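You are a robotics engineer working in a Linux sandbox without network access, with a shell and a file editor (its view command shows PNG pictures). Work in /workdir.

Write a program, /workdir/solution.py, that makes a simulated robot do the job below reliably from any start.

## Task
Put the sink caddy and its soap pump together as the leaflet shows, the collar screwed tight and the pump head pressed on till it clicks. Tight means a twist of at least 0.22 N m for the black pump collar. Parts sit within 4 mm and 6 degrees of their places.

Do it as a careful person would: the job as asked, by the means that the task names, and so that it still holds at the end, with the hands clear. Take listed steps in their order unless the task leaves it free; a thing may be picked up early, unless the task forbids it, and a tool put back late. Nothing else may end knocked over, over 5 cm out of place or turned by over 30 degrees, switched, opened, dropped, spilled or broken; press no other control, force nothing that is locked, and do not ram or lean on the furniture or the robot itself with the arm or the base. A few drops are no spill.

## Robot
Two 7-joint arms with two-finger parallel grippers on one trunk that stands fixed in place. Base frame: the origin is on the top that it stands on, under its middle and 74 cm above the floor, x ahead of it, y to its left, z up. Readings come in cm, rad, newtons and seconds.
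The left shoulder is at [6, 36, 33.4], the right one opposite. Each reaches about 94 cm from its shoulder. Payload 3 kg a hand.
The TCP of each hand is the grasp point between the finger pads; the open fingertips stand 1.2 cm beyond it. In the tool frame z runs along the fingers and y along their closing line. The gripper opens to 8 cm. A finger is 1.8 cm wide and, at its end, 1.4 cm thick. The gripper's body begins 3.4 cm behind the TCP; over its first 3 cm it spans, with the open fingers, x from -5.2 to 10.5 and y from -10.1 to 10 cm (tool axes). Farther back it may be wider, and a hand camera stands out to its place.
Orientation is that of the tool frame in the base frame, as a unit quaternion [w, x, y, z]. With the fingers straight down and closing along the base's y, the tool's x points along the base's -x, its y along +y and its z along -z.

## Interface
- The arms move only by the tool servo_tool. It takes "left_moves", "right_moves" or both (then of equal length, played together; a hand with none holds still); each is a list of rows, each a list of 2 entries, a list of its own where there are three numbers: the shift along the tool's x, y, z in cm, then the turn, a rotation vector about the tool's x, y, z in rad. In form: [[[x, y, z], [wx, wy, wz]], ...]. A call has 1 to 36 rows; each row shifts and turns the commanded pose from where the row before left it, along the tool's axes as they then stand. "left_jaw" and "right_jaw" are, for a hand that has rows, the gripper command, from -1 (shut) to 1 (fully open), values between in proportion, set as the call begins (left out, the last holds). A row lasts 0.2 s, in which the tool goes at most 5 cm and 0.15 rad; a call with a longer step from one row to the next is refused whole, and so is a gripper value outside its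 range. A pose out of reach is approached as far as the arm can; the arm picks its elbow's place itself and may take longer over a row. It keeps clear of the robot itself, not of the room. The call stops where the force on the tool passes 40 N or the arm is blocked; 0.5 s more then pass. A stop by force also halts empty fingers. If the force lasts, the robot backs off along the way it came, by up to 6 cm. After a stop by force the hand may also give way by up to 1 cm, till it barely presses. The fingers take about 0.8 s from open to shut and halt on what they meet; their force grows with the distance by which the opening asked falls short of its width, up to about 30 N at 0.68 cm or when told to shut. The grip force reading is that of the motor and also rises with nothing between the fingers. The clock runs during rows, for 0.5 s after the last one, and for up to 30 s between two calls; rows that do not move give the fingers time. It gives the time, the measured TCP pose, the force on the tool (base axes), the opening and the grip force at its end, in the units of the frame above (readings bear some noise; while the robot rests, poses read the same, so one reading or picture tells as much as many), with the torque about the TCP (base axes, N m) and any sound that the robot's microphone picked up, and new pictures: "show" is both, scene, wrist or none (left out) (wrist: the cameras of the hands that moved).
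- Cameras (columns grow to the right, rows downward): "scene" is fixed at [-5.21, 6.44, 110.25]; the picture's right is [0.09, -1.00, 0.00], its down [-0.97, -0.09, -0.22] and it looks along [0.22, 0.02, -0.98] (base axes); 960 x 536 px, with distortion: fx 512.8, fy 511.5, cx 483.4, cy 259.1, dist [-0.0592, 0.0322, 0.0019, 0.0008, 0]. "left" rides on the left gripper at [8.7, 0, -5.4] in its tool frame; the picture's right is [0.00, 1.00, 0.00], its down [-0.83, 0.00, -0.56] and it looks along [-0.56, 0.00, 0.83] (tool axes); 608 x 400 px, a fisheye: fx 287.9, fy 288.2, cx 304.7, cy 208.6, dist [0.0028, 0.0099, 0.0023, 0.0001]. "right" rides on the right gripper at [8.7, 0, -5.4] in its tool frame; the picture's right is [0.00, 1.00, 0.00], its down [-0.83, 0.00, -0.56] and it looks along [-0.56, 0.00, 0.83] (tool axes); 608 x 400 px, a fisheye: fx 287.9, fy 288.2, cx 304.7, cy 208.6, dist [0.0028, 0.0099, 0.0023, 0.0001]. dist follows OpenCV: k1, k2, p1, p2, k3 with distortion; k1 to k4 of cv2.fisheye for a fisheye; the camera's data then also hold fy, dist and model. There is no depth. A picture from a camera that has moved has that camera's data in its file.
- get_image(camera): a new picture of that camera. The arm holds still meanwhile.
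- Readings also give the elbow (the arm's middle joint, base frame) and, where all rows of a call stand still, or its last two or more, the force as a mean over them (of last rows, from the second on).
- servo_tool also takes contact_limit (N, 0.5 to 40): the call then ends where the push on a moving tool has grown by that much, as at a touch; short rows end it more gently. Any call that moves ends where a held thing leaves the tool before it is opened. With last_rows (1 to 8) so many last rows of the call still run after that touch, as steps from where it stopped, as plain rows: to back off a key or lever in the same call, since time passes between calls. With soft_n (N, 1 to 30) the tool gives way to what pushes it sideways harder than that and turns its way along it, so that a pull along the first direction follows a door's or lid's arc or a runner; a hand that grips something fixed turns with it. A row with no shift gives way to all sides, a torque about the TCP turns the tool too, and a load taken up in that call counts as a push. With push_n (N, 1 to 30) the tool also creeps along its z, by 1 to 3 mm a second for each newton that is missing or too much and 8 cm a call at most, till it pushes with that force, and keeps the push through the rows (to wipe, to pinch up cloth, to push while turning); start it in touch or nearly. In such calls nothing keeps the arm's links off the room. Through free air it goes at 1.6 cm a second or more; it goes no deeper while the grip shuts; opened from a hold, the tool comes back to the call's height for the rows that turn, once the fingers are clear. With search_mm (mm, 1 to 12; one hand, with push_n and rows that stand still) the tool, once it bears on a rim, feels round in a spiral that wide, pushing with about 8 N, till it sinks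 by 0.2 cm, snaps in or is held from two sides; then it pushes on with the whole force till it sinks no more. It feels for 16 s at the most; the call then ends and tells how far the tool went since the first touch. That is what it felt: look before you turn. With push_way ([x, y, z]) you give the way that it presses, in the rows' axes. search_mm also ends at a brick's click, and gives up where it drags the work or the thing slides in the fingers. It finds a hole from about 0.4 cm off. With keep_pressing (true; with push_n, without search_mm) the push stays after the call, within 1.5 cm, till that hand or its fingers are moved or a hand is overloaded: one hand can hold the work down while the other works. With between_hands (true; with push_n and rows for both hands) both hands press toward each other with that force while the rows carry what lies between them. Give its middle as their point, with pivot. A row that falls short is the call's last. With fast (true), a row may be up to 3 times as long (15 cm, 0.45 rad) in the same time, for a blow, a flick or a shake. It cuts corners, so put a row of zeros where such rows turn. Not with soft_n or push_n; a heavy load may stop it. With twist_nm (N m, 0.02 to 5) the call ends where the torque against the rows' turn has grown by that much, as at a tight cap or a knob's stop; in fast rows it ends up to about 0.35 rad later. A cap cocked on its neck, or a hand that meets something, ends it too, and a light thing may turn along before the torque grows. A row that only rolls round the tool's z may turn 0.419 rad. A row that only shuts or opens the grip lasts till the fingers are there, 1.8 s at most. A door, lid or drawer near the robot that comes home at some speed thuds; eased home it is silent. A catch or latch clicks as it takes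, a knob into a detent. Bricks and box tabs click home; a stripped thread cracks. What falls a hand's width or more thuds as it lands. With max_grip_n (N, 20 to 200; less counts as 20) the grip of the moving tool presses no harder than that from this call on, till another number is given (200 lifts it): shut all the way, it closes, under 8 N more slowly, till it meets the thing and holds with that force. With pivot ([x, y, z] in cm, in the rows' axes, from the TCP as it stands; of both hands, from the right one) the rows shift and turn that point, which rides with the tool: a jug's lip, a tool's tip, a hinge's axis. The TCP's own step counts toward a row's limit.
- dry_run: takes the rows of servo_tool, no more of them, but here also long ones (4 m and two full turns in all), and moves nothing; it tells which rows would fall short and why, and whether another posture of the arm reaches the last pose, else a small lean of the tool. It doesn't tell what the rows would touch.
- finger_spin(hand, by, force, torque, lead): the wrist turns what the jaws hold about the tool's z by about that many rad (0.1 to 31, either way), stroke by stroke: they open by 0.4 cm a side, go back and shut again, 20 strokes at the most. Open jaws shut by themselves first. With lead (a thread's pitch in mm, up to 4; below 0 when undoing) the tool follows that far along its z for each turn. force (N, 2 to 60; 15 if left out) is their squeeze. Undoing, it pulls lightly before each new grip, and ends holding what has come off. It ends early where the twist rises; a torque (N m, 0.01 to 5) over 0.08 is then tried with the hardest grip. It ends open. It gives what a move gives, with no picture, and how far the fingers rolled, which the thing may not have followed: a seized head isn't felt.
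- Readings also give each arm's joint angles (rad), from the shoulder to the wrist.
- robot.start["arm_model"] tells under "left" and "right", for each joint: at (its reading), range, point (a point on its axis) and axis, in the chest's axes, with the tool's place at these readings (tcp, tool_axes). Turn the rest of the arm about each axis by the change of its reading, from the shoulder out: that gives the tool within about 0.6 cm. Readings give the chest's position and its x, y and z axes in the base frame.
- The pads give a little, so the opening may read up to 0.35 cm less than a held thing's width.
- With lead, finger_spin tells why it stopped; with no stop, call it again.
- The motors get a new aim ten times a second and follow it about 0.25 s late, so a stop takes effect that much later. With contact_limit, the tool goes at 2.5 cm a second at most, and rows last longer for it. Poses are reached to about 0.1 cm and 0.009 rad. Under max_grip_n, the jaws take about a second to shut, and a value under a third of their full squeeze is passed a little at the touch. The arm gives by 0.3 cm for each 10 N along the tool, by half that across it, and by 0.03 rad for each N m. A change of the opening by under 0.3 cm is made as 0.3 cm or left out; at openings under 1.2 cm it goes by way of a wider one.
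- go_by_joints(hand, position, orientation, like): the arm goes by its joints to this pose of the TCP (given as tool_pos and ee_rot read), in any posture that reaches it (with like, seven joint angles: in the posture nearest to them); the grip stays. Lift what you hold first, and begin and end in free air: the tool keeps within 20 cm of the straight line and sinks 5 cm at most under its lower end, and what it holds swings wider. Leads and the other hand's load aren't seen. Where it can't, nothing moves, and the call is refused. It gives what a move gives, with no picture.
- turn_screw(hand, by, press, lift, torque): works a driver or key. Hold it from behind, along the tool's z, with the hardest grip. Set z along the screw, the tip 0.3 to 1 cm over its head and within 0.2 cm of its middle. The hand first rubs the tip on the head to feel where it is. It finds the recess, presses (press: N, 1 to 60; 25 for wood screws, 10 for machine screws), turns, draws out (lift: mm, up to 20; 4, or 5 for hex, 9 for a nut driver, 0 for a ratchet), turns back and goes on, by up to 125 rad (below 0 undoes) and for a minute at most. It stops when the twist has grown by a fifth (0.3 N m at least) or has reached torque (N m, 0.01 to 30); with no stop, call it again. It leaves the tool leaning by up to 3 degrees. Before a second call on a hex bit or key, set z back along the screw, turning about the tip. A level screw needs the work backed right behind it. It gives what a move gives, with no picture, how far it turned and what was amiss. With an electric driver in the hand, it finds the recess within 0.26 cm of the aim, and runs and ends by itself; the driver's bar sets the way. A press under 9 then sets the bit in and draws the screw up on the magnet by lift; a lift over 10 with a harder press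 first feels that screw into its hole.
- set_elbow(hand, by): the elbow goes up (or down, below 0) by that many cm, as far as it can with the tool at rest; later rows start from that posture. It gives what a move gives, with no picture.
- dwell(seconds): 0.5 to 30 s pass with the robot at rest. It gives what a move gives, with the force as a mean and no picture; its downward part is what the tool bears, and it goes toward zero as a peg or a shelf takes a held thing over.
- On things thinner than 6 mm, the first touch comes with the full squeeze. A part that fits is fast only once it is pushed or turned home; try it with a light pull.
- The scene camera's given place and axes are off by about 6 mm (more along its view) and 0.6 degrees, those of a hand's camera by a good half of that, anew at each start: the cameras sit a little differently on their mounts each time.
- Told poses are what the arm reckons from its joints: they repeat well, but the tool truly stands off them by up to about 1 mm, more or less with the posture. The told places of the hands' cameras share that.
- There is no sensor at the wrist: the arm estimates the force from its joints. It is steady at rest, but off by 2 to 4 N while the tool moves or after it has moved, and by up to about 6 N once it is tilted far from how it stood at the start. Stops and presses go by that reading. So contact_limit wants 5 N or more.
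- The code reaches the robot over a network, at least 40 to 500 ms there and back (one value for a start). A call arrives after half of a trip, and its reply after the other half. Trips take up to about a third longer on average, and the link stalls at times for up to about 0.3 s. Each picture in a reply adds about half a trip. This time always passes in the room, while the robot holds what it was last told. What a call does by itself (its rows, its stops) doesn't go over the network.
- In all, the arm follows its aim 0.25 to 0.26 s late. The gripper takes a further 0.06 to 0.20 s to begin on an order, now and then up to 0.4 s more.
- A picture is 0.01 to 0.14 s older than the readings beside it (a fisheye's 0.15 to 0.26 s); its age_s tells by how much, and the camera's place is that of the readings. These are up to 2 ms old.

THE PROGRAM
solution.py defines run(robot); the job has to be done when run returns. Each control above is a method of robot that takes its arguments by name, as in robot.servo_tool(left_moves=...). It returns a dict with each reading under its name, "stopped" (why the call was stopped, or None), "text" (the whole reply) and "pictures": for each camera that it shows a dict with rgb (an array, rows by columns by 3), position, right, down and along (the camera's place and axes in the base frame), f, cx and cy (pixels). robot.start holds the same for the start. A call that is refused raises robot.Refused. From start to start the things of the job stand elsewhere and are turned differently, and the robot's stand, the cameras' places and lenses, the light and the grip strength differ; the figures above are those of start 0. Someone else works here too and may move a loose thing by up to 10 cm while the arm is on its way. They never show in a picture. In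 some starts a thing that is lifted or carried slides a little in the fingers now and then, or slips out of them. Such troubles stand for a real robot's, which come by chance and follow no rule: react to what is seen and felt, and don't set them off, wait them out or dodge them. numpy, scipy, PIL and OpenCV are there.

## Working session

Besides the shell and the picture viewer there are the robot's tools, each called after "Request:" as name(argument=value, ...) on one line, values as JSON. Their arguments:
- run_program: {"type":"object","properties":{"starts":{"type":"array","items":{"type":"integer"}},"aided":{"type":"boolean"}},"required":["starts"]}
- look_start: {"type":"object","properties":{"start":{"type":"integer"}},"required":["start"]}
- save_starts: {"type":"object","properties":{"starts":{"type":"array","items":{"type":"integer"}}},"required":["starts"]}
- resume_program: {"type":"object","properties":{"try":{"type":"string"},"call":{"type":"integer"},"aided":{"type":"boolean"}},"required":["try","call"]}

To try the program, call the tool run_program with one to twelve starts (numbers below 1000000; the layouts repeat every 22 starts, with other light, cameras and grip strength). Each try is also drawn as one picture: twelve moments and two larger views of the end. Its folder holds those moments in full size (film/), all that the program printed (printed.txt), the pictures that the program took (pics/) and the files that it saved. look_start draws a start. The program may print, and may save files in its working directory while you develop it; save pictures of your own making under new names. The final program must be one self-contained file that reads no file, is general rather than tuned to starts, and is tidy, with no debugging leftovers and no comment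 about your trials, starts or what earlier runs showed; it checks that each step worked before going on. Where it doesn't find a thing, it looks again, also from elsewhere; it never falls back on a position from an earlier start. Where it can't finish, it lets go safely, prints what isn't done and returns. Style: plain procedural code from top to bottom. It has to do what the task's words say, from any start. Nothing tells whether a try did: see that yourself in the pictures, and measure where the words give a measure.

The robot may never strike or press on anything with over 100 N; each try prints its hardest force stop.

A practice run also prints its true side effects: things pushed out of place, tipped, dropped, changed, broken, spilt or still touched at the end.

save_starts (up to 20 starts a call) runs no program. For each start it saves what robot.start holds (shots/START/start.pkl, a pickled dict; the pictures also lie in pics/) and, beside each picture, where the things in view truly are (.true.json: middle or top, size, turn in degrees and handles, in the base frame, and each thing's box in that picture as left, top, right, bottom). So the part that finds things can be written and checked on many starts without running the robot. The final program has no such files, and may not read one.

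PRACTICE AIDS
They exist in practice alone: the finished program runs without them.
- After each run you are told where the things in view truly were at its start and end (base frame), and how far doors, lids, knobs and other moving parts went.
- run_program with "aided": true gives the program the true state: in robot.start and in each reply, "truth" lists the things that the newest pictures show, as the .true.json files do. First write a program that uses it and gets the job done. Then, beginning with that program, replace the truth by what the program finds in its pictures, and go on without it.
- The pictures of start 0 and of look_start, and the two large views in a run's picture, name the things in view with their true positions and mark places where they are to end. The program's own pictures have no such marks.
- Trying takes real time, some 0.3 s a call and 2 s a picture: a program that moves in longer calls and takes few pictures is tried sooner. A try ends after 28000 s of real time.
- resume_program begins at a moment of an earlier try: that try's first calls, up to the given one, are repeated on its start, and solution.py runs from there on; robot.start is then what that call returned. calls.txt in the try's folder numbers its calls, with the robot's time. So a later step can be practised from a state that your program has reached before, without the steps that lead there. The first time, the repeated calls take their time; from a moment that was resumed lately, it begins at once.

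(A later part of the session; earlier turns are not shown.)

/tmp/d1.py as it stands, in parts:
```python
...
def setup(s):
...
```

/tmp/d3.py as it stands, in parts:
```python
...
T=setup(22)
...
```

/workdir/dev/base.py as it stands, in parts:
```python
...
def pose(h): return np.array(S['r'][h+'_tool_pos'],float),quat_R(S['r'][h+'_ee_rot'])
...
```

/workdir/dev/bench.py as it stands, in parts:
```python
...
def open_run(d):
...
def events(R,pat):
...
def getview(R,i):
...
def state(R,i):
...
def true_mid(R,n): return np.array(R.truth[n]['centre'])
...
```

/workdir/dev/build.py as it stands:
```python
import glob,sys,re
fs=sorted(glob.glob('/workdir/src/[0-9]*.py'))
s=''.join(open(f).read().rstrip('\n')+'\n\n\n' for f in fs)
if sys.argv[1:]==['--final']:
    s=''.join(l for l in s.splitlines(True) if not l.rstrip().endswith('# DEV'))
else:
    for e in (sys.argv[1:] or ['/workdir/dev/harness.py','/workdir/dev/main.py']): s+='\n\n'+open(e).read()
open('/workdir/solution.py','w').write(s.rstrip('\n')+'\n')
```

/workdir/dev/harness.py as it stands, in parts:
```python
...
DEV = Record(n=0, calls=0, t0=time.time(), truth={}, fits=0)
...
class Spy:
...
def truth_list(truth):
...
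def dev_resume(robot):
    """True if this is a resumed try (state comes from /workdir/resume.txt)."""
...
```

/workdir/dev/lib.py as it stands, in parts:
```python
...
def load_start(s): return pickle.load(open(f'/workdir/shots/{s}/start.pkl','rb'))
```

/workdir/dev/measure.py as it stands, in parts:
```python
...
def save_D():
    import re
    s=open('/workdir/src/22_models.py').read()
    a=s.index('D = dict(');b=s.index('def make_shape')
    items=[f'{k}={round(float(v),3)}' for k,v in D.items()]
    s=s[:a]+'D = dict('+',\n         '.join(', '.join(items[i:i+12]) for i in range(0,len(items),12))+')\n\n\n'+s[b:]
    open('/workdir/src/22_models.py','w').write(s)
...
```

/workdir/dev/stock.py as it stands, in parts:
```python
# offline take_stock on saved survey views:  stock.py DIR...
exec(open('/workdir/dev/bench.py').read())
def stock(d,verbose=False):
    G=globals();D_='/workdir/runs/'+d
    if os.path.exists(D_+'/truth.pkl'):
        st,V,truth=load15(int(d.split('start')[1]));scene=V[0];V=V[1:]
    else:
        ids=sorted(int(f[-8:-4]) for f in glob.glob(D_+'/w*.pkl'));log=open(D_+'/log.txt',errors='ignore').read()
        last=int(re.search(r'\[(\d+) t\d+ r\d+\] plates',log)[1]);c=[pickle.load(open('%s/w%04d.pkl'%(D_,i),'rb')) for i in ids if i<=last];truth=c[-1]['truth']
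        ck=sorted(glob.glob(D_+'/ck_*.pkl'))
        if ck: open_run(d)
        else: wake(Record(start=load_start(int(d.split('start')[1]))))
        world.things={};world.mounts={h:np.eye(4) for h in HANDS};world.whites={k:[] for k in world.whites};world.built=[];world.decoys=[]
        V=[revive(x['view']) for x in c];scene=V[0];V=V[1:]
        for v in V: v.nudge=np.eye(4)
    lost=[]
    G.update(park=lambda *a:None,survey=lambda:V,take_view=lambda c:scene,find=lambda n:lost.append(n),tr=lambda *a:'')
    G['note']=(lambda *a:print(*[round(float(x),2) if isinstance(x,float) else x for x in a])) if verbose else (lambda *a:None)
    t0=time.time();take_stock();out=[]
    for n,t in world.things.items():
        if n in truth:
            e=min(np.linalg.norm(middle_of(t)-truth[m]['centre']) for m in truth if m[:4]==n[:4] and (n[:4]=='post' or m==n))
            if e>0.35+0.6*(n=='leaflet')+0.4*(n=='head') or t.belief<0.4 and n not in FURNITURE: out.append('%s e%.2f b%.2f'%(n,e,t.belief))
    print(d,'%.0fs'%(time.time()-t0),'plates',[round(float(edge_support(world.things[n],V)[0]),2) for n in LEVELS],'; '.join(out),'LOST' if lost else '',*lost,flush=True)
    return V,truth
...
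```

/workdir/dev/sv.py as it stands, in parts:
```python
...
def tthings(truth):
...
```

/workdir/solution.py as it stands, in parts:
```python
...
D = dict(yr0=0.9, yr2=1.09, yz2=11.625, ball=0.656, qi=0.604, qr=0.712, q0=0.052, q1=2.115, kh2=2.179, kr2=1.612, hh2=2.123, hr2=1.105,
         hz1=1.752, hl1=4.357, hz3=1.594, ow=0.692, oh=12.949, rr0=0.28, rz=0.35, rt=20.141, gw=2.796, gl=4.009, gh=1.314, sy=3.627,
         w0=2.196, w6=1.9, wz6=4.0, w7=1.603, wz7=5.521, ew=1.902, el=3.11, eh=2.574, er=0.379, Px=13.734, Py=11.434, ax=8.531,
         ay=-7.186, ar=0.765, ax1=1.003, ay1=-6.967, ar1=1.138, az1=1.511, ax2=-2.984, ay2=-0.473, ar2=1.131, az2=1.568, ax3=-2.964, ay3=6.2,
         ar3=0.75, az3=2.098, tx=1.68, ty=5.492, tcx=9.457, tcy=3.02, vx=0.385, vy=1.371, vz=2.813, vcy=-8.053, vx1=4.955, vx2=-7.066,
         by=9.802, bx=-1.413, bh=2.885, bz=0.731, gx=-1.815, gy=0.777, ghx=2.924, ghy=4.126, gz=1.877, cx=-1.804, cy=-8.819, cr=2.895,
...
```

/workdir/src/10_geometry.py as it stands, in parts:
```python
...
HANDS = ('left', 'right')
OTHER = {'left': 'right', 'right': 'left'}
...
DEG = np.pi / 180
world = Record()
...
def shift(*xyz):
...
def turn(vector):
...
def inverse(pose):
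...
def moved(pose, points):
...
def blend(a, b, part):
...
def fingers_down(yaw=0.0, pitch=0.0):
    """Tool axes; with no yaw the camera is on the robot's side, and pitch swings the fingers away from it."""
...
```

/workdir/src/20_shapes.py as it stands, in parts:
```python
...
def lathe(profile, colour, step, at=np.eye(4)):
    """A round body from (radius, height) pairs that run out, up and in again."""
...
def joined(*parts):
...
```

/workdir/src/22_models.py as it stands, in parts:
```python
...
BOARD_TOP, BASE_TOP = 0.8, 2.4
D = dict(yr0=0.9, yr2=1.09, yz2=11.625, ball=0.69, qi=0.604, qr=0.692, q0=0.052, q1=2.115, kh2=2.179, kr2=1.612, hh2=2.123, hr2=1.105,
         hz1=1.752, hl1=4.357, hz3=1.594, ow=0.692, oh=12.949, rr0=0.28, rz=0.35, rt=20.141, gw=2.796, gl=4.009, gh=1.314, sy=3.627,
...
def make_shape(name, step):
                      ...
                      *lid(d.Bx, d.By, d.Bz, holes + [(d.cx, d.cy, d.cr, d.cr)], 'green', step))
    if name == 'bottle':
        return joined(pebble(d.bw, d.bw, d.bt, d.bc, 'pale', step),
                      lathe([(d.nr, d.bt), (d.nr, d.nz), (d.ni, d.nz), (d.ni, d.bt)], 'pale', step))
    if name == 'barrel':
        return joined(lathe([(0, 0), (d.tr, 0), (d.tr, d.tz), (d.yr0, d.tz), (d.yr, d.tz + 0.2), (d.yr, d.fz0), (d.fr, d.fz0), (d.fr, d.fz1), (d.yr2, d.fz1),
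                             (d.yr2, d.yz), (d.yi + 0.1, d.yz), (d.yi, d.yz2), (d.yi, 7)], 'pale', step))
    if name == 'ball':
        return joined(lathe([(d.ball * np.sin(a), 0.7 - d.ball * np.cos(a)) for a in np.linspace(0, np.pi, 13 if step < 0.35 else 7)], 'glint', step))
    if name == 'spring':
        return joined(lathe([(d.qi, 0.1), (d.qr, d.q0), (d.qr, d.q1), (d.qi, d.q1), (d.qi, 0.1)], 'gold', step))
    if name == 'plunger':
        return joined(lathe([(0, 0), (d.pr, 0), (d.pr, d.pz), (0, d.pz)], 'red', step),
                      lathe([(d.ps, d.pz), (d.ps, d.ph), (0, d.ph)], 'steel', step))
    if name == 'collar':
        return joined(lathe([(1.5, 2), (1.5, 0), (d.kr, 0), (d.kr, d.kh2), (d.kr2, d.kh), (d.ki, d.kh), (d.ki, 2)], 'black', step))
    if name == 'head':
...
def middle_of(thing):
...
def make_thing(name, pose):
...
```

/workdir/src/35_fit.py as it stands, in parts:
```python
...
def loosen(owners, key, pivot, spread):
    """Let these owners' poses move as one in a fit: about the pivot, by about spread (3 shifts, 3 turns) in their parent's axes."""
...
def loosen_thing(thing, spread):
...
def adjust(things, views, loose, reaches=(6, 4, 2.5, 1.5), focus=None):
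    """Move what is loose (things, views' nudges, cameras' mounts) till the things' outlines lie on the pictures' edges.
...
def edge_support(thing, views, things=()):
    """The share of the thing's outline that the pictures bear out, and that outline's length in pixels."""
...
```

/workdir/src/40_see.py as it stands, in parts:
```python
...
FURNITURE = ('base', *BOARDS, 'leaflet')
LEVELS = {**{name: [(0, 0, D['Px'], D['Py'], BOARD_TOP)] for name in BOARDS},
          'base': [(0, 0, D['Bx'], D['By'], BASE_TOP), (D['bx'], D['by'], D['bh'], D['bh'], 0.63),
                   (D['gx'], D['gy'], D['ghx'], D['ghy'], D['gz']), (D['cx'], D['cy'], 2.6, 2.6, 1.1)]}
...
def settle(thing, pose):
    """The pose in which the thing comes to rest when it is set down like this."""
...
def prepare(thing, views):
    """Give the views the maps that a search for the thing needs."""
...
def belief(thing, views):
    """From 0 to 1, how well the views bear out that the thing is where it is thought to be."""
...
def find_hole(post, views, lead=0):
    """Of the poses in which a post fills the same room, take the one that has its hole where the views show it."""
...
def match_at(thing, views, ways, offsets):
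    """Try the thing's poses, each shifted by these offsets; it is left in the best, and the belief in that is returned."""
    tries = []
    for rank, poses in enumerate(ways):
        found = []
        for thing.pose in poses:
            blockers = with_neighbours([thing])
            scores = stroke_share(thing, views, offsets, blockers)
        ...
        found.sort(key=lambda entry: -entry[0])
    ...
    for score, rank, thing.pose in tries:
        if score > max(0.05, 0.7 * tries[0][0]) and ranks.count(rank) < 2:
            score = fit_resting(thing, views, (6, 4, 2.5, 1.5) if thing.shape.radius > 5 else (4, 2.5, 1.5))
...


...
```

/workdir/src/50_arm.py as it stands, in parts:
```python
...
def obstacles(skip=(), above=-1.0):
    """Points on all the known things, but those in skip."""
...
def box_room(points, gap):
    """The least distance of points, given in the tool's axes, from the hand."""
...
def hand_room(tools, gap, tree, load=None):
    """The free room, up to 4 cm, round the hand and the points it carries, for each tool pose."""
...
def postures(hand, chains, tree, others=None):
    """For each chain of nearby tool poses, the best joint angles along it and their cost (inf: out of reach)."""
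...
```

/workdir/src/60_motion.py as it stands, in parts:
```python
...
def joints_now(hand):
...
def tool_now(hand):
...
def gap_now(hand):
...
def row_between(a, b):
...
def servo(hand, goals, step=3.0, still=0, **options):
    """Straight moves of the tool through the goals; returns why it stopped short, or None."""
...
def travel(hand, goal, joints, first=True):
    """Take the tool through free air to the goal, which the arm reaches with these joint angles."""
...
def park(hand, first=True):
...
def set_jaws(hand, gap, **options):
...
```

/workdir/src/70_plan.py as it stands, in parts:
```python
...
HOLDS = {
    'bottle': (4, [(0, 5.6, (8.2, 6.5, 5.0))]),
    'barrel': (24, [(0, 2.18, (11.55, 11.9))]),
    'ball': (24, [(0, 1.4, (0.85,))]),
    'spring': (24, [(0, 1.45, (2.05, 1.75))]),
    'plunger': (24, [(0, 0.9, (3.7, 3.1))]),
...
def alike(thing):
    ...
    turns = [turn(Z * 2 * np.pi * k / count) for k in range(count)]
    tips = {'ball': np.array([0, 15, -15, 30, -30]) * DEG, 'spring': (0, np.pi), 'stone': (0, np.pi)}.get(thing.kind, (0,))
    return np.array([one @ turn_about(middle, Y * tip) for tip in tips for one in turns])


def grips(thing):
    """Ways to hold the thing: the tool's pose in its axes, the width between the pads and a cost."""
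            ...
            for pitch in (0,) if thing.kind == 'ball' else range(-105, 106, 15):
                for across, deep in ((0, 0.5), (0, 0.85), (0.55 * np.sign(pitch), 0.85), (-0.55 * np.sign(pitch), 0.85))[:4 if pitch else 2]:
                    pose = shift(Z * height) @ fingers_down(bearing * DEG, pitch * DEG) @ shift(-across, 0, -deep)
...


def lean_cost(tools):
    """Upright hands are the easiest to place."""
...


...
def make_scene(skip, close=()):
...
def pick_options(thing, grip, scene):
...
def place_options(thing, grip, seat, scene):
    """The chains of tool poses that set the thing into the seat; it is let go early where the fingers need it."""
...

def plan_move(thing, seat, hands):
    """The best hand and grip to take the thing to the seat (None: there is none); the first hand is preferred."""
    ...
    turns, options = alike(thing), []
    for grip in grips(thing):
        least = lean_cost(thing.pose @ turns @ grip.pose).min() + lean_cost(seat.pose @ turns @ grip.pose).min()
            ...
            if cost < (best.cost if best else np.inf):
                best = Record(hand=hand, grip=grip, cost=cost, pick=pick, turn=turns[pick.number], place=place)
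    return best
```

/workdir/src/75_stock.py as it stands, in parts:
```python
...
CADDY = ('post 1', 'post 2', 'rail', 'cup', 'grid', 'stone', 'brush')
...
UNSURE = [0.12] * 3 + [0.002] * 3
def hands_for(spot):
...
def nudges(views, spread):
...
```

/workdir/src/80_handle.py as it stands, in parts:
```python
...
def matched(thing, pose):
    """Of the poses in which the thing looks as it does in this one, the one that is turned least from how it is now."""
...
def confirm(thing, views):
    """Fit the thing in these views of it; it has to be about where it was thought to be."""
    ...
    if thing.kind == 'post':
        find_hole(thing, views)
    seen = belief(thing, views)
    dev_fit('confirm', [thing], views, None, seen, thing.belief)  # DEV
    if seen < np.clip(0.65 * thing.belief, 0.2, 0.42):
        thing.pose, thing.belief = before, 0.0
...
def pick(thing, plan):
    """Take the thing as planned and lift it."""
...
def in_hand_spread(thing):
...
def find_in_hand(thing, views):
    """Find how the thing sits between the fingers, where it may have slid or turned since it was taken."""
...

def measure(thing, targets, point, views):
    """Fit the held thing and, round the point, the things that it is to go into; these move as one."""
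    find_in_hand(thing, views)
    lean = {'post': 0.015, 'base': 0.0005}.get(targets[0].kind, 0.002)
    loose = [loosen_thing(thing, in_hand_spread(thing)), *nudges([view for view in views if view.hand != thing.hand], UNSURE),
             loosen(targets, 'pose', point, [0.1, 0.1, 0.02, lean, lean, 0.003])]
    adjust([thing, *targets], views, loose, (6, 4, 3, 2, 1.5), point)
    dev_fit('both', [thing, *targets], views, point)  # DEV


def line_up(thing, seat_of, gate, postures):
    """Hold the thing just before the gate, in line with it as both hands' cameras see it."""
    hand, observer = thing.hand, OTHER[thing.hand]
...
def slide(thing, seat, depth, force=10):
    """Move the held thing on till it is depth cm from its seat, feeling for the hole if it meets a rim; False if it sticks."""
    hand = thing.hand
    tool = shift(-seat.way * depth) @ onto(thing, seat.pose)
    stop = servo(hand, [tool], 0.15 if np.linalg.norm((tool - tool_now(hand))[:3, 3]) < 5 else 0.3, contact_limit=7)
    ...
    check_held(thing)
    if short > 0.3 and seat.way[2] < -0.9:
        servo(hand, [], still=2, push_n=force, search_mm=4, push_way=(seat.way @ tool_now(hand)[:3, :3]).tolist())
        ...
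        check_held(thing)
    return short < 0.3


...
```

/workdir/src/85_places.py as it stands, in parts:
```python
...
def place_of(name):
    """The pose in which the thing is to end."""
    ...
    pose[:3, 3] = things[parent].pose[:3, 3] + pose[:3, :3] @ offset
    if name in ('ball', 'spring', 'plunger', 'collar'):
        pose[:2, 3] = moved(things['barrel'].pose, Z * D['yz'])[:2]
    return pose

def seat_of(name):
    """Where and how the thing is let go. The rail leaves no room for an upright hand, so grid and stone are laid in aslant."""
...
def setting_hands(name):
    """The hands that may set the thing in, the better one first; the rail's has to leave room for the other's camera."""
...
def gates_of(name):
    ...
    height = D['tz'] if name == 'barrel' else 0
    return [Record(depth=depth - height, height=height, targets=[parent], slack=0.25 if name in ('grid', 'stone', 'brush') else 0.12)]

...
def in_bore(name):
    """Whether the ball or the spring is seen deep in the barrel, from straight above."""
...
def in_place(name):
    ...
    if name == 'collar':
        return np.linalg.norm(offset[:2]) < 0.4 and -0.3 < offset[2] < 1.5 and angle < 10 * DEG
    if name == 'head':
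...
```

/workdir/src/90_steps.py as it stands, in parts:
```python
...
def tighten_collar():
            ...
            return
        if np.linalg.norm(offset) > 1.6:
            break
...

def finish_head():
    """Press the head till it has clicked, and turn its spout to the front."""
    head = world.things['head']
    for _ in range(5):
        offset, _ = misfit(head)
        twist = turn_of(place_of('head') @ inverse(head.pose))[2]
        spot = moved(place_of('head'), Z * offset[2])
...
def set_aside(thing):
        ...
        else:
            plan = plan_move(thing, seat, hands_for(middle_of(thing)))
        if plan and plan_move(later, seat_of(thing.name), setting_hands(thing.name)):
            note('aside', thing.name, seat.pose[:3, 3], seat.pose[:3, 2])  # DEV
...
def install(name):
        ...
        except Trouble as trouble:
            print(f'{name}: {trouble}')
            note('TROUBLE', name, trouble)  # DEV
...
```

View /tmp/a.png

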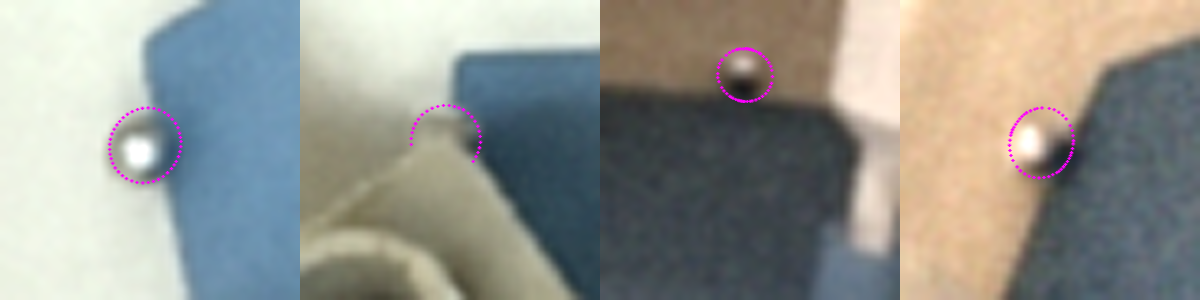

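```bash
cd /workdir && export OPENBLAS_NUM_THREADS=1; python - <<'E'
p='src/22_models.py';s=open(p).read()
s=s.replace("""        return joined(lathe([(d.ball * np.sin(a), 0.7 - d.ball * np.cos(a)) for a in np.linspace(0, np.pi, 13 if step < 0.35 else 7)], 'glint', step))""",
"""        radius, rings = (0.68, 13) if step < 0.35 else (0.64, 7)
        return joined(lathe([(radius * np.sin(a), 0.7 - radius * np.cos(a)) for a in np.linspace(0, np.pi, rings)], 'glint', step))""").replace("ball=0.69, ","")
open(p,'w').write(s)
p='src/40_see.py';s=open(p).read().replace("score > max(0.05, 0.7","score > max(0.02 if thing.kind == 'ball' else 0.05, 0.7");open(p,'w').write(s)
E
sed -i "s/G.update(park=/G.update(glance=lambda *a,**k:[],park=/" dev/stock.py
cat > /tmp/b5.py <<'E'
exec(open('/workdir/dev/bench.py').read())
def dev_fit(*a,**k): pass
rng=np.random.default_rng(0)
for d in ('017_start22','017_start23','017_start27'):
    R=open_run(d)
    for n,txt in events(R,'confirm ')[:14]:
        name=txt.split()[1];T=state(R,n);t=T[name];V=[getview(R,n)];p0=t.pose;b0=t.belief;prepare(t,V);res=[]
        for off in [np.zeros(3)]+[moved(turn(Z*a),X*r) for a,r in ((0,3),(2,4),(4,5),(5,2.5))]:
            t.pose=shift(off)@p0;V[0].nudge=np.eye(4)
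            try: t.belief=0;confirm(t,V)
            except Trouble: pass
            res.append((edge_support(t,V)[0],belief(t,V)))
            if len(res)==1: e=middle_of(t)-true_mid(R,name)
        res=np.array(res);print(d[-2:],n,name,'b0 %.2f'%b0,res[0],e,'false',res[1:].max(0))
E
(python /tmp/b5.py 2>&1 | sed -E 's/ +/ /g' > /tmp/s0.txt;python dev/stock.py 015_start26 015_start33 015_start35 > /tmp/s1.txt 2>&1 ) &  python dev/stock.py 015_start37 015_start38 015_start40 015_start41 015_start43 > /tmp/s2.txt 2>&1; wait; cat /tmp/s0.txt /tmp/s1.txt /tmp/s2.txt | tail -60
```

```text
22 42 bottle b0 0.82 [0.83 0.75] [ 0.11 0.1 -0.09] false [0.07 0.05]
22 44 bottle b0 0.82 [0.76 0.73] [ 0.14 0.11 -0.08] false [0.05 0.04]
22 66 barrel b0 0.63 [0.74 0.74] [-0.01 0.02 0.01] false [0.15 0.12]
22 68 barrel b0 0.63 [0.71 0.66] [0.03 0.04 0.02] false [0.17 0.15]
22 96 ball b0 0.66 [0.49 0.63] [ 0.1 0.1 -0.04] false [0.08 0. ]
22 98 ball b0 0.66 [0.46 0.47] [ 0.17 0.09 -0.05] false [0.07 0. ]
22 125 spring b0 0.67 [0.71 0.7 ] [-0.03 0.15 -0.06] false [0.07 0. ]
22 127 spring b0 0.67 [0.68 0.61] [-0.11 0.2 -0.05] false [0.1 0.02]
22 153 plunger b0 0.67 [0.71 0.51] [ 0.04 -0.07 -0.06] false [0.14 0. ]
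22 155 plunger b0 0.67 [0.8 0.69] [ 0.02 -0.08 -0.05] false [0.17 0. ]
22 183 collar b0 0.80 [0.85 0.84] [-0.04 -0.03 -0.06] false [0.07 0.04]
22 185 collar b0 0.80 [0.71 0.69] [-0.08 -0.01 -0.05] false [0.09 0.03]
22 231 head b0 0.71 [0.76 0.76] [ 0.01 -0.1 -0.02] false [0.06 0.06]
22 237 head b0 0.71 [0.68 0.68] [ 0.03 -0.07 -0.01] false [0.07 0.07]
23 42 bottle b0 0.77 [0.67 0.64] [-0.06 0.05 0. ] false [0.04 0.04]
23 44 bottle b0 0.77 [0.56 0.55] [-0.05 0.06 0.01] false [0.07 0.03]
23 71 barrel b0 0.56 [0.7 0.67] [-0.03 0.06 0.04] false [0.04 0.04]
23 73 barrel b0 0.56 [0.65 0.64] [-0.05 0.05 0.05] false [0.11 0.11]
23 98 ball b0 0.73 [0.5 0.47] [ 0.06 -0.04 -0.04] false [0.22 0. ]
23 100 ball b0 0.73 [0.53 0.45] [ 0.07 -0.12 -0.04] false [0.04 0. ]
23 130 spring b0 0.58 [0.64 0.58] [ 0.04 0.21 -0.07] false [0.06 0. ]
23 132 spring b0 0.58 [0.53 0.5 ] [ 0.18 0.02 -0.07] false [0.1 0. ]
23 162 plunger b0 0.56 [0.6 0.6] [-0.06 0.07 -0.06] false [0.12 0. ]
23 164 plunger b0 0.56 [0.63 0.63] [ 0.03 0.07 -0.06] false [0.09 0. ]
23 187 collar b0 0.71 [0.8 0.6] [ 0.02 0.12 -0.05] false [0.05 0.02]
23 189 collar b0 0.71 [0.67 0.6 ] [ 0.04 0.11 -0.05] false [0.04 0.01]
23 345 collar b0 0.49 [0.73 0.68] [-0.02 -0.12 -0.02] false [0.1 0.02]
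23 347 collar b0 0.49 [0.73 0.69] [-0.02 -0.12 -0.03] false [0.11 0.07]
27 42 bottle b0 0.80 [0.88 0.84] [-0.08 0.08 0.09] false [0.08 0.07]
27 44 bottle b0 0.80 [0.75 0.74] [-0.08 0.13 0.1 ] false [0.1 0.05]
27 67 barrel b0 0.59 [0.62 0.58] [-0.06 0.06 0.05] false [0.06 0.05]
27 69 barrel b0 0.59 [0.72 0.7 ] [-0.07 0.05 0.08] false [0.09 0.06]
27 91 ball b0 0.71 [0.52 0.49] [ 0. 0.08 -0.07] false [0.12 0. ]
27 93 ball b0 0.71 [0.35 0.27] [ 0.15 0.13 -0.07] false [0.19 0. ]
27 111 ball b0 0.65 [0.25 0.41] [-0.05 0.05 -0.04] false [0.12 0. ]
27 113 ball b0 0.65 [0.24 0.27] [-0.09 0.04 -0.04] false [0.15 0. ]
015_start26 43s plates [0.76, 0.74, 0.8]  
015_start33 61s plates [0.75, 0.77, 0.77] head e0.20 b0.40 
015_start35 45s plates [0.74, 0.75, 0.77]  
015_start37 52s plates [0.76, 0.77, 0.8]  
015_start38 49s plates [0.79, 0.8, 0.83]  
015_start40 47s plates [0.75, 0.78, 0.8]  
015_start41 36s plates [0.76, 0.77, 0.77]  
015_start43 42s plates [0.76, 0.75, 0.81]  
```

```bash
cd /workdir && python - <<'E'
p='src/80_handle.py';s=open(p).read()
s=s.replace("if seen < np.clip(0.65 * thing.belief, 0.2, 0.42):","if seen < (0.12 if thing.kind == 'ball' else np.clip(0.55 * thing.belief, 0.2, 0.38)):")
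s=s.replace("        find_hole(thing, views)\n    seen","        find_hole(thing, views, 25)\n    seen")
a=s.index('def measure(');b=s.index('def line_up')
s=s[:a]+'''def measure(thing, targets, point, views):
    """Fit the held thing and, round the point, the things that it is to go into; these move as one."""
    find_in_hand(thing, views)
    lean = {'post': 0.015, 'base': 0.0005}.get(targets[0].kind, 0.002)
    loose = [loosen(targets, 'pose', point, [0.1, 0.1, 0.02, lean, lean, 0.003]),
             *nudges([view for view in views if view.hand != thing.hand], UNSURE)]
    adjust(targets, views, loose, (10, 6), point)
    adjust([thing, *targets], views, loose + [loosen_thing(thing, in_hand_spread(thing))], (4, 3, 2, 1.5), point)
    dev_fit('both', [thing, *targets], views, point)  # DEV


'''+s[b:]
s=s.replace('''    if short > 0.3 and seat.way[2] < -0.9:''','''    if short > (0.45 if thing.kind == 'collar' else 0.3) and seat.way[2] < -0.9:''')
s=s.replace("    return short < 0.3\n","    return short < (1.0 if thing.kind == 'collar' else 0.3)\n")
s=s.replace('''feeling for the hole if it meets a rim; False if it sticks."""''','''feeling for the hole if it meets a rim; False if it sticks.

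    A collar that is nearly down may have caught its thread, and would take the bottle along if it were drawn back."""''')
open(p,'w').write(s)
p='src/85_places.py';s=open(p).read()
s=s.replace("    return [Record(depth=depth - height, height=height, targets=[parent], slack","    targets = [other for other in world.built if other in PUMP and other not in ('ball', 'spring')] if name in PUMP[1:] else [parent]\n    return [Record(depth=depth - height, height=height, targets=targets, slack")
s=s.replace("-0.3 < offset[2] < 1.5 and","-0.3 < offset[2] < 1.9 and")
s=s.replace("    if name in ('ball', 'spring', 'plunger', 'collar'):\n        pose[:2, 3] = moved(things['barrel'].pose, Z * D['yz'])[:2]\n","")
open(p,'w').write(s)
p='src/90_steps.py';s=open(p).read()
s=s.replace('''                finish_head()
            world.built.append(name)''','''                finish_head()
            if name in PUMP[1:-1]:
                world.things[name].pose = matched(world.things[name], place_of(name))
            if name == 'barrel':  # DEV
                in_bore('barrel')  # DEV
            world.built.append(name)''')
s=s.replace("np.linalg.norm(offset) > 1.6","np.linalg.norm(offset) > 2")
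open(p,'w').write(s)
p='src/75_stock.py';s=open(p).read()
open(p,'w').write(s)
E
cat > dev/main.py <<'E'
_run,_take_stock,_wake,_install=run,take_stock,wake,install
try: MODE=json.load(open('/workdir/modes.json')).get(os.getcwd().split('start')[-1].split('_')[0],'')
except Exception: MODE=''
def wake(robot):
    DEV.resumed=dev_resume(robot)
    if not DEV.resumed:
        _wake(robot);DEV.truth=truth_list(robot.start.get('truth') or [])
def take_stock():
    if not DEV.resumed: _take_stock()
class Abort(Exception): pass
_note=note
DEV.ntrouble=0
def note(*a):
    _note(*a)
    if a[0]=='TROUBLE':
        DEV.ntrouble+=1
        if DEV.ntrouble>=int(json.load(open('/workdir/modes.json')).get('max',99)): raise Abort('too many troubles')
if MODE in('pump','caddy'):
    import inspect
    _names=PUMP if MODE=='pump' else CADDY
    def build(_b=build):
        global PUMP,CADDY
        class Only(tuple):
            def __add__(s,o): return _names
        PUMP=Only(PUMP);_b()
def keepout(robot,hand):
    _wake(robot);rng=np.random.default_rng(len(hand));out=[];side=1 if hand=='left' else -1
    for h in HANDS[::-1]: park(h)
    world.origin=np.array([60.,0,0]);world.things['leaflet']=make_thing('leaflet',shift(200,0,0));world.floor=12.5;tree=obstacles()
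    t0=time.time();k=0
    while time.time()-t0<1300 and k<70:
        own=k%6!=5;axis=world.arms[hand if own else OTHER[hand]].point[0]*[1,1,0]
        b=side*(rng.uniform(-70,75) if own else rng.uniform(0,80))*DEG;rad=np.array([np.cos(b),np.sin(b),0])
        yaw=rng.uniform(0,2*np.pi);pitch=rng.choice([0,0,15,-15,30,-30,45,-45])*DEG
        T=shift(axis+rad*rng.uniform(21,25)+Z*rng.uniform(14.5,19))@fingers_down(yaw,pitch)
        if hand_room([T],4,tree)[0]<0.3: continue
        q,c=postures(hand,np.array([[shift(-rad*6)@T if own else shift(-rad*2)@T,T]]),tree)
        if not np.isfinite(c[0]): continue
        try: travel(hand,T,q[0,1])
        except Trouble as e: note('no',e);continue
        k+=1;set_jaws(hand,rng.choice([3,8]));rec=dict(T=T,q0=joints_now(hand),gap=gap_now(hand),dry=[],own=own,other=joints_now(OTHER[hand]))
        for z in (1.5,5,9,14):
            A=shift(Z*(z-T[2,3]))@T;B=shift(-rad*16)@A
            r=robot.dry_run(**{hand+'_moves':[row_between(T,A)]+[row_between(blend(A,B,j/8),blend(A,B,(j+1)/8)) for j in range(8)]});rec['dry'].append((A,B,r['text']))
        servo(hand,[shift(-rad*14)@T],1.0);rec.update(q=joints_now(hand),tool=tool_now(hand),text=world.reply['text']);world.aims[hand]=tool_now(hand)
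        servo(hand,[T],2.0);out.append(rec);pickle.dump(dict(out=out,arms=world.arms),open('keep.pkl','wb'))
def run(robot):
    try:
        if MODE in HANDS: keepout(Spy(robot),MODE)
        else: _run(Spy(robot))
    except Exception: _note(traceback.format_exc());print(traceback.format_exc()[-300:])
    note('END cpu %.0f'%time.process_time());print('t %.0f cpu %.0f calls %d'%(world.reply['t'],time.process_time(),DEV.calls))
E
sed -i "s/print(f'{name}: {trouble}')/print(f'{name}: {trouble}'[:90])/" src/90_steps.py
python dev/build.py && export OPENBLAS_NUM_THREADS=1 && echo '{"max":5}' > modes.json && python /tmp/b3.py 2>&1 | sed -E 's/ +/ /g; s/array//g' | awk '{print $1,$2,$3,$(NF-3),$(NF-2),$(NF-1)}' | tr '\n' ';'; (timeout 500 python dev/dry.py 25 2>&1 | tail -12) & (timeout 500 python dev/dry.py 37 2>&1 | tail -12); wait
```

```text
22 56 bottle [ 0.06 -0.01];22 80 barrel REL [-0.1 0.04];22 83 barrel REL [-0.07 0.04];22 86 barrel REL [-0.08 0.04];22 110 ball [ 0.1 -0.07];22 113 ball [ 0.1 -0.02];22 139 spring [ 0.14 -0.05];22 142 spring [ 0.15 -0.01];22 168 plunger REL [0.09 0.05];22 171 plunger REL [0.13 0.03];22 197 collar 0.12 -0. ];22 200 collar [ 0.14 -0.01];23 58 bottle [ 0.12 -0.07];23 86 barrel [ 0. -0.05];23 113 ball REL [-0.03 0.07];23 116 ball [-0.01 0.1 ];23 119 ball REL [0.02 0.11];23 145 spring REL [0.04 0.08];23 148 spring REL [0.06 0.05];23 151 spring [ 0.06 -0.01];23 176 plunger REL [0.01 0.01];23 201 collar REL [0.03 0.03];27 57 bottle [ 0.09 -0.08];27 81 barrel REL [-0.1 -0.02];27 125 ball REL [-0.12 0.07];27 128 ball REL [-0.16 0.01];on, another exception occurred:

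Traceback (most recent call last):
  File "solution.py", line 2378, in run
  File "solution.py", line 2212, in run
  File "solution.py", line 2183, in build
  File "solution.py", line 2171, in install
  File "solution.py", line 2345, in note
Abort: too many troubles

t 105 cpu 53 calls 97
37 legs 31 52s
on, another exception occurred:

Traceback (most recent call last):
  File "solution.py", line 2378, in run
  File "solution.py", line 2212, in run
  File "solution.py", line 2183, in build
  File "solution.py", line 2171, in install
  File "solution.py", line 2345, in note
Abort: too many troubles

t 130 cpu 73 calls 104
25 legs 33 72s
```

```bash
cd /workdir && tail -12 /tmp/fk/log.txt | cut -c1-260; cat dev/dry.py | grep -n "stroke_share"
```

```text
During handling of the above exception, another exception occurred:

Traceback (most recent call last):
  File "solution.py", line 2378, in run
  File "solution.py", line 2212, in run
  File "solution.py", line 2183, in build
  File "solution.py", line 2171, in install
  File "solution.py", line 2345, in note
Abort: too many troubles

[104 t130 r73] END cpu 73
22:             stroke_share=lambda t,v,o,b:1-np.linalg.norm(o,axis=1),dev_mark=lambda t:note('MARK',t))
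```

```bash
cd /workdir && export OPENBLAS_NUM_THREADS=1; timeout 500 python dev/dry.py 37 2>&1 | head -8 | cut -c1-200; grep -a -E "TROUBLE|plan |missed|REFUSED" /tmp/fk/log.txt | cut -c1-250 | head
```

```text
[89 t100 r37] TROUBLE ball there is no way to grip the ball
[91 t101 r41] TROUBLE ball there is no way to grip the ball
[93 t103 r46] TROUBLE ball there is no way to grip the ball
[95 t104 r50] TROUBLE ball there is no way to grip the ball
[97 t105 r55] TROUBLE ball there is no way to grip the ball
  File "solution.py", line 2149, in set_aside
ball: there is no way to grip the ball
ball: there is no way to grip the ball
[39 t46 r15] plan bottle ('left', np.float64(1.2), array([0.13, 0.  , 8.68]), array([-0.26,  0.  , -0.97]), array([-0.3 , -0.01,  0.02,  2.54, -0.22,  0.83, -0.5 ]))
[63 t70 r25] plan barrel ('left', np.float64(1.5), array([ 0.13,  0.  , 12.38]), array([-0.26,  0.  , -0.97]), array([ 0.07, -0.07, -0.01,  2.48,  0.1 ,  0.97,  0.27]))
[89 t100 r33] plan ball None
[89 t100 r37] TROUBLE ball there is no way to grip the ball
[91 t101 r38] plan ball None
[91 t101 r41] TROUBLE ball there is no way to grip the ball
[93 t103 r42] plan ball None
[93 t103 r46] TROUBLE ball there is no way to grip the ball
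[95 t104 r47] plan ball None
[95 t104 r50] TROUBLE ball there is no way to grip the ball
```

```bash
cd /workdir && export OPENBLAS_NUM_THREADS=1; cat > /tmp/d2.py <<'E'
src=open('/tmp/d1.py').read().split("if __name__")[0];exec(src)
T=setup(37)
for n in PUMP[:2]: T[n].pose=place_of(n)
th=T['ball'];seat=seat_of('ball');print(th.pose,seat.pose,th.shape.middle)
there,here=make_scene([th.name],seat.on),make_scene([th.name])
for g in grips(th):
    a,b=pick_options(th,g,here);c,d=place_options(th,g,seat,there);print(g.pose[:3,3],b.min(),d.min(),hand_room(a[:3,1],g.open,here.all),hand_room(c[:3,1],2.4,there.all))
E
python /tmp/d2.py
```

```text
[[ 0.97 -0.24  0.   51.5 ]
 [ 0.24  0.97  0.   31.5 ]
 [ 0.    0.    1.   -0.02]
 [ 0.    0.    0.    1.  ]] [[ 1.    0.    0.   32.7 ]
 [ 0.    1.    0.   20.6 ]
 [ 0.    0.    1.   13.43]
 [ 0.    0.    0.    1.  ]] [0.  0.  0.7]
[-0.    0.    1.35] inf 0.0031815845077499106 [-0.4  -0.66 -0.91] [0.21 0.21 0.21]
[-0.   0.   1.7] inf 0.0031815845077499106 [-0.32 -0.32 -0.91] [0.54 0.54 0.54]
```

```bash
cd /workdir && export OPENBLAS_NUM_THREADS=1; python - <<'E'
p='src/70_plan.py';s=open(p).read()
s=s.replace("for across, deep in ((0, 0.5), (0, 0.85), (0.55 * np.sign(pitch), 0.85), (-0.55 * np.sign(pitch), 0.85))[:4 if pitch else 2]:","for across, deep in ((0, 0.5), (0, 0.85), (0.55, 0.85), (-0.55, 0.85)):")
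s=s.replace("np.array([0, 15, -15, 30, -30]) * DEG","np.arange(-45, 46, 15) * DEG")
open(p,'w').write(s)
E
python dev/build.py; (timeout 550 python dev/dry.py 25 2>&1 | tail -6) & (timeout 550 python dev/dry.py 37 2>&1 | tail -6); wait
```

```text
  File "solution.py", line 2171, in install
  File "solution.py", line 2345, in note
Abort: too many troubles

t 105 cpu 84 calls 97
37 legs 31 84s
[95 t104 r74] TROUBLE ball there is no way to grip the ball
[97 t105 r85] TROUBLE ball there is no way to grip the ball
  File "solution.py", line 2149, in set_aside
The caddy and its pump are put together.
t 580 cpu 248 calls 443
25 legs 123 247s
```

```bash
cd /workdir && export OPENBLAS_NUM_THREADS=1; cat >> /tmp/d2.py <<'E'
for n,t in T.items():
    if n!='ball':
        d,i=cKDTree(moved(t.pose,t.shape.cloud)).query(middle_of(th))
        if d<12: print(n,d,moved(t.pose,t.shape.cloud)[i],middle_of(t))
for g in grips(th):
    a,b=pick_options(th,g,here);print([hand_room(a[:,k],g.open,here.all).max() for k in range(4)])
E
python /tmp/d2.py | tail -14; grep -a -A3 "ball" /tmp/fk/log37.txt | head -0
```

```text
 [ 0.    1.    0.   20.6 ]
 [ 0.    0.    1.   13.43]
 [ 0.    0.    0.    1.  ]] [0.  0.  0.7]
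[-0.    0.    1.35] inf 0.0031815845077499106 [-4.16 -4.16 -4.16] [0.12 0.11 0.11]
[-0.   0.   1.7] inf 0.0031815845077499106 [-3.92 -3.92 -3.92] [0.18 0.18 0.2 ]
[0.55 0.   1.7 ] inf 0.0031815845077499106 [-3.53 -3.53 -3.53] [0.32 0.34 0.33]
[-0.55  0.    1.7 ] inf 0.0031815845077499106 [-4.31 -4.31 -4.31] [0.18 0.18 0.2 ]
plunger 10.943245771359537 [41.39 35.7   0.8 ] [40.8  36.1   2.94]
leaflet 3.4618102505472867 [54.91 31.1   0.21] [64.7 10.1 13.3]
pump board 1.0411544619949296 [50.47 31.54  0.8 ] [36.6 39.   2.5]
[np.float64(4.0), np.float64(-0.09713729730638221), np.float64(4.0), np.float64(1.8299999237060547)]
[np.float64(4.0), np.float64(-0.01999974250793457), np.float64(4.0), np.float64(2.180000066757202)]
[np.float64(4.0), np.float64(-0.01067882776260376), np.float64(3.925342082977295), np.float64(2.243537187576294)]
[np.float64(4.0), np.float64(0.022582828998565674), np.float64(4.0), np.float64(2.180000066757202)]
```

```bash
cd /workdir && export OPENBLAS_NUM_THREADS=1; python - <<'E'
p='src/70_plan.py';s=open(p).read()
a=s.index('def grips(');b=s.index('def lean_cost')
s=s[:a]+'''def grips(thing, tight):
    """Ways to hold the thing: the tool's pose in its axes, the width between the pads and a cost.

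    For tight places the fingers open less, and the angles are drawn afresh from between the usual ones."""
    found, round_thing = [], HOLDS[thing.kind][0] > 4 or thing.kind == 'head'
    for bearing, width, heights in HOLDS[thing.kind][1]:
        for rank, height in enumerate(heights):
            for pitch in (0, 0, 0)[:1 + 2 * tight] if thing.kind == 'ball' else range(-105, 106, 15):
                for across, deep in ((0, 0.5), (0, 0.85), (0.55, 0.85), (-0.55, 0.85)):
                    swing, tip = world.random.uniform(-7.5, 7.5, 2) * tight
                    pose = shift(Z * height) @ fingers_down((bearing + swing * round_thing) * DEG, (pitch + tip) * DEG) @ shift(-across, 0, -deep)
                    if box_room(moved(inverse(pose), thing.shape.cloud), width + 0.25) > 0:
                        found.append(Record(pose=pose, width=width, open=min(8, width + (0.8 if tight else 1.6)),
                                            cost=0.4 * rank + 1.2 * (deep - 0.5) + abs(across) + 0.2 * bool(bearing % 90)))
    return found


'''+s[b:]
s=s.replace('def plan_move(thing, seat, hands):','def plan_move(thing, seat, hands, tries=3, tight=False):').replace("for grip in grips(thing):","for grip in grips(thing, tight):")
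s=s.replace("turn=turns[pick.number], place=place)\n    return best","turn=turns[pick.number], place=place)\n    return best if best or tries == 1 else plan_move(thing, seat, hands, tries - 1, True)")
open(p,'w').write(s)
p='src/90_steps.py';s=open(p).read()
s=s.replace("plan = plan_move(thing, seat, hands_for(middle_of(thing)))","plan = plan_move(thing, seat, hands_for(middle_of(thing)), 2)").replace("plan_move(later, seat_of(thing.name), setting_hands(thing.name)):","plan_move(later, seat_of(thing.name), setting_hands(thing.name), 1):")
open(p,'w').write(s)
E
cat > dev/plans.py <<'E'
# plan every step for the true layouts of shots/N (or 015 data):  plans.py N...
exec(open('/workdir/dev/sv.py').read())
NAMES={'square soap bottle':'bottle','white pump barrel':'barrel','steel valve ball':'ball','pump spring':'spring','pump plunger':'plunger','square rail post':'post','steel cloth rail':'rail','slatted drip grid':'grid','scouring stone':'stone','orange brush cup':'cup','wooden palm brush':'brush','black pump collar':'collar','steel pump head':'head','caddy leaflet':'leaflet','blue pump board':'pump board','blue caddy board':'caddy board','green caddy base':'base'}
def layout(k):
    truth={}
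    for s in (k,k+22):
        for f in glob.glob(f'/workdir/shots/{s}/pics/*.true.json'):
            j=json.load(open(f));L=[v for v in j.values() if isinstance(v,list)][0] if isinstance(j,dict) else j;post=0
            for t in L:
                n=NAMES.get(t['name'])
                if n=='post': post+=1;n='post %d'%post
                if n: truth.setdefault(n,t)
    for f in glob.glob('/workdir/runs/015_start*/truth.pkl'):
        if int(f.split('start')[1][:2])%22==k: truth.update(pickle.load(open(f,'rb')))
    for d in sorted(glob.glob('/workdir/runs/0*_start*')):
        ck=sorted(glob.glob(d+'/ck_*.pkl'))
        if ck and int(d.split('/')[-1][:3])>=17 and int(d.split('start')[1].split('_')[0])%22==k and int(ck[0][-8:-4])<70: truth.update(pickle.load(open(ck[0],'rb'))['truth'])
    wake(Record(start=load_start(k)));T=world.things=tthings(truth);world.floor=world.lowest=0;world.reply=dict(world.reply)
    if not all(n in T for n in LEVELS): return None
    world.origin=T['base'].pose[:3,3]*[1,1,0]
    for h in HANDS: world.reply[h+'_joint angles']=world.arms[h].rest
    for n,t in T.items():
        if n not in FURNITURE+('barrel','post 1','post 2','rail'): t.pose=settle(t,t.pose)
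    for n in PUMP+CADDY:
        if n not in T: T[n]=make_thing(n,shift(100,0,0));T[n].missing=True
    return T
if __name__=='__main__':
    only=[a for a in sys.argv[1:] if not a.isdigit()]
    for k in map(int,filter(str.isdigit,sys.argv[1:])):
        T=layout(k);out=[]
        if T is None: print(k,'no plates');continue
        for n in PUMP+CADDY:
            if not hasattr(T[n],'missing') and (not only or n in only):
                t0=time.time();p=plan_move(T[n],seat_of(n),setting_hands(n));dt=time.time()-t0
                if p is None or p.cost>6 or dt>8 or only: out.append('%s@%s %s %.0fs'%(n,np.round(middle_of(T[n])[:2]),p and (p.hand,round(float(p.cost),1),round(p.grip.open-p.grip.width,1)),dt))
            elif not only: out.append('?'+n)
            T[n].pose=place_of(n)
        print(k,'; '.join(out),flush=True)
E
python dev/plans.py 15 ball; python dev/build.py
```

```text
15 ball@[52. 32.] ('left', 3.3, 0.8) 17s
```

```bash
cd /workdir && export OPENBLAS_NUM_THREADS=1; python - <<'E'
src=open('/workdir/dev/plans.py').read().split("if __name__")[0];exec(src)
for k in range(22):
    T=layout(k)
    if T is None: print(k,'none');continue
    near=[(n,round(float(min(np.hypot(*(middle_of(t)[:2]-[6,y])) for y in (36,-36))))) for n,t in T.items() if n not in FURNITURE]
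    print(k,'base',middle_of(T['base'])[:2],[x for x in near if x[1]<19],'missing',[n for n,t in T.items() if hasattr(t,'missing')],'lying',[n for n,t in T.items() if abs(t.pose[2,2])<0.5 and n not in('rail','ball')])
E
echo '{"max":6,"44":"left","45":"right","46":"caddy","47":"caddy","52":"caddy","65":"caddy","48":"pump","60":"pump"}' > modes.json
```

```text
0 base [34.   5.8] [('stone', 15), ('collar', 17), ('head', 13)] missing [] lying []
1 base [34.  10.8] [('head', 13)] missing [] lying []
2 none
3 base [29.  15.8] [] missing [] lying []
4 base [29.  15.8] [('head', 15)] missing [] lying ['plunger']
5 base [34.  10.8] [('head', 15)] missing [] lying []
6 base [34.  -4.2] [('grid', 16), ('head', 16)] missing [] lying []
7 none
8 none
9 none
10 base [34.  10.8] [('stone', 18), ('head', 12)] missing [] lying []
11 base [29.  15.8] [('grid', 18), ('head', 14)] missing [] lying []
12 none
13 base [34.  -4.2] [('head', 17)] missing [] lying ['plunger']
14 none
15 base [34.  10.8] [('stone', 14)] missing [] lying []
16 base [34.   0.8] [('head', 16)] missing [] lying ['bottle', 'plunger']
17 none
18 base [34.   0.8] [('stone', 17)] missing [] lying ['plunger']
19 base [34.  10.8] [('spring', 17)] missing [] lying ['spring']
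20 none
21 base [34.  10.8] [('head', 17)] missing [] lying ['brush']
```

```bash
cd /workdir && echo '{"max":6,"44":"left","45":"right","46":"caddy","55":"caddy","52":"caddy","65":"caddy","47":"pump","60":"pump"}' > modes.json
(sleep 420; top -b -n 1 | head -20 > /tmp/top.txt; free -m >> /tmp/top.txt) > /dev/null 2>&1 &
```

```text
(no output)
```

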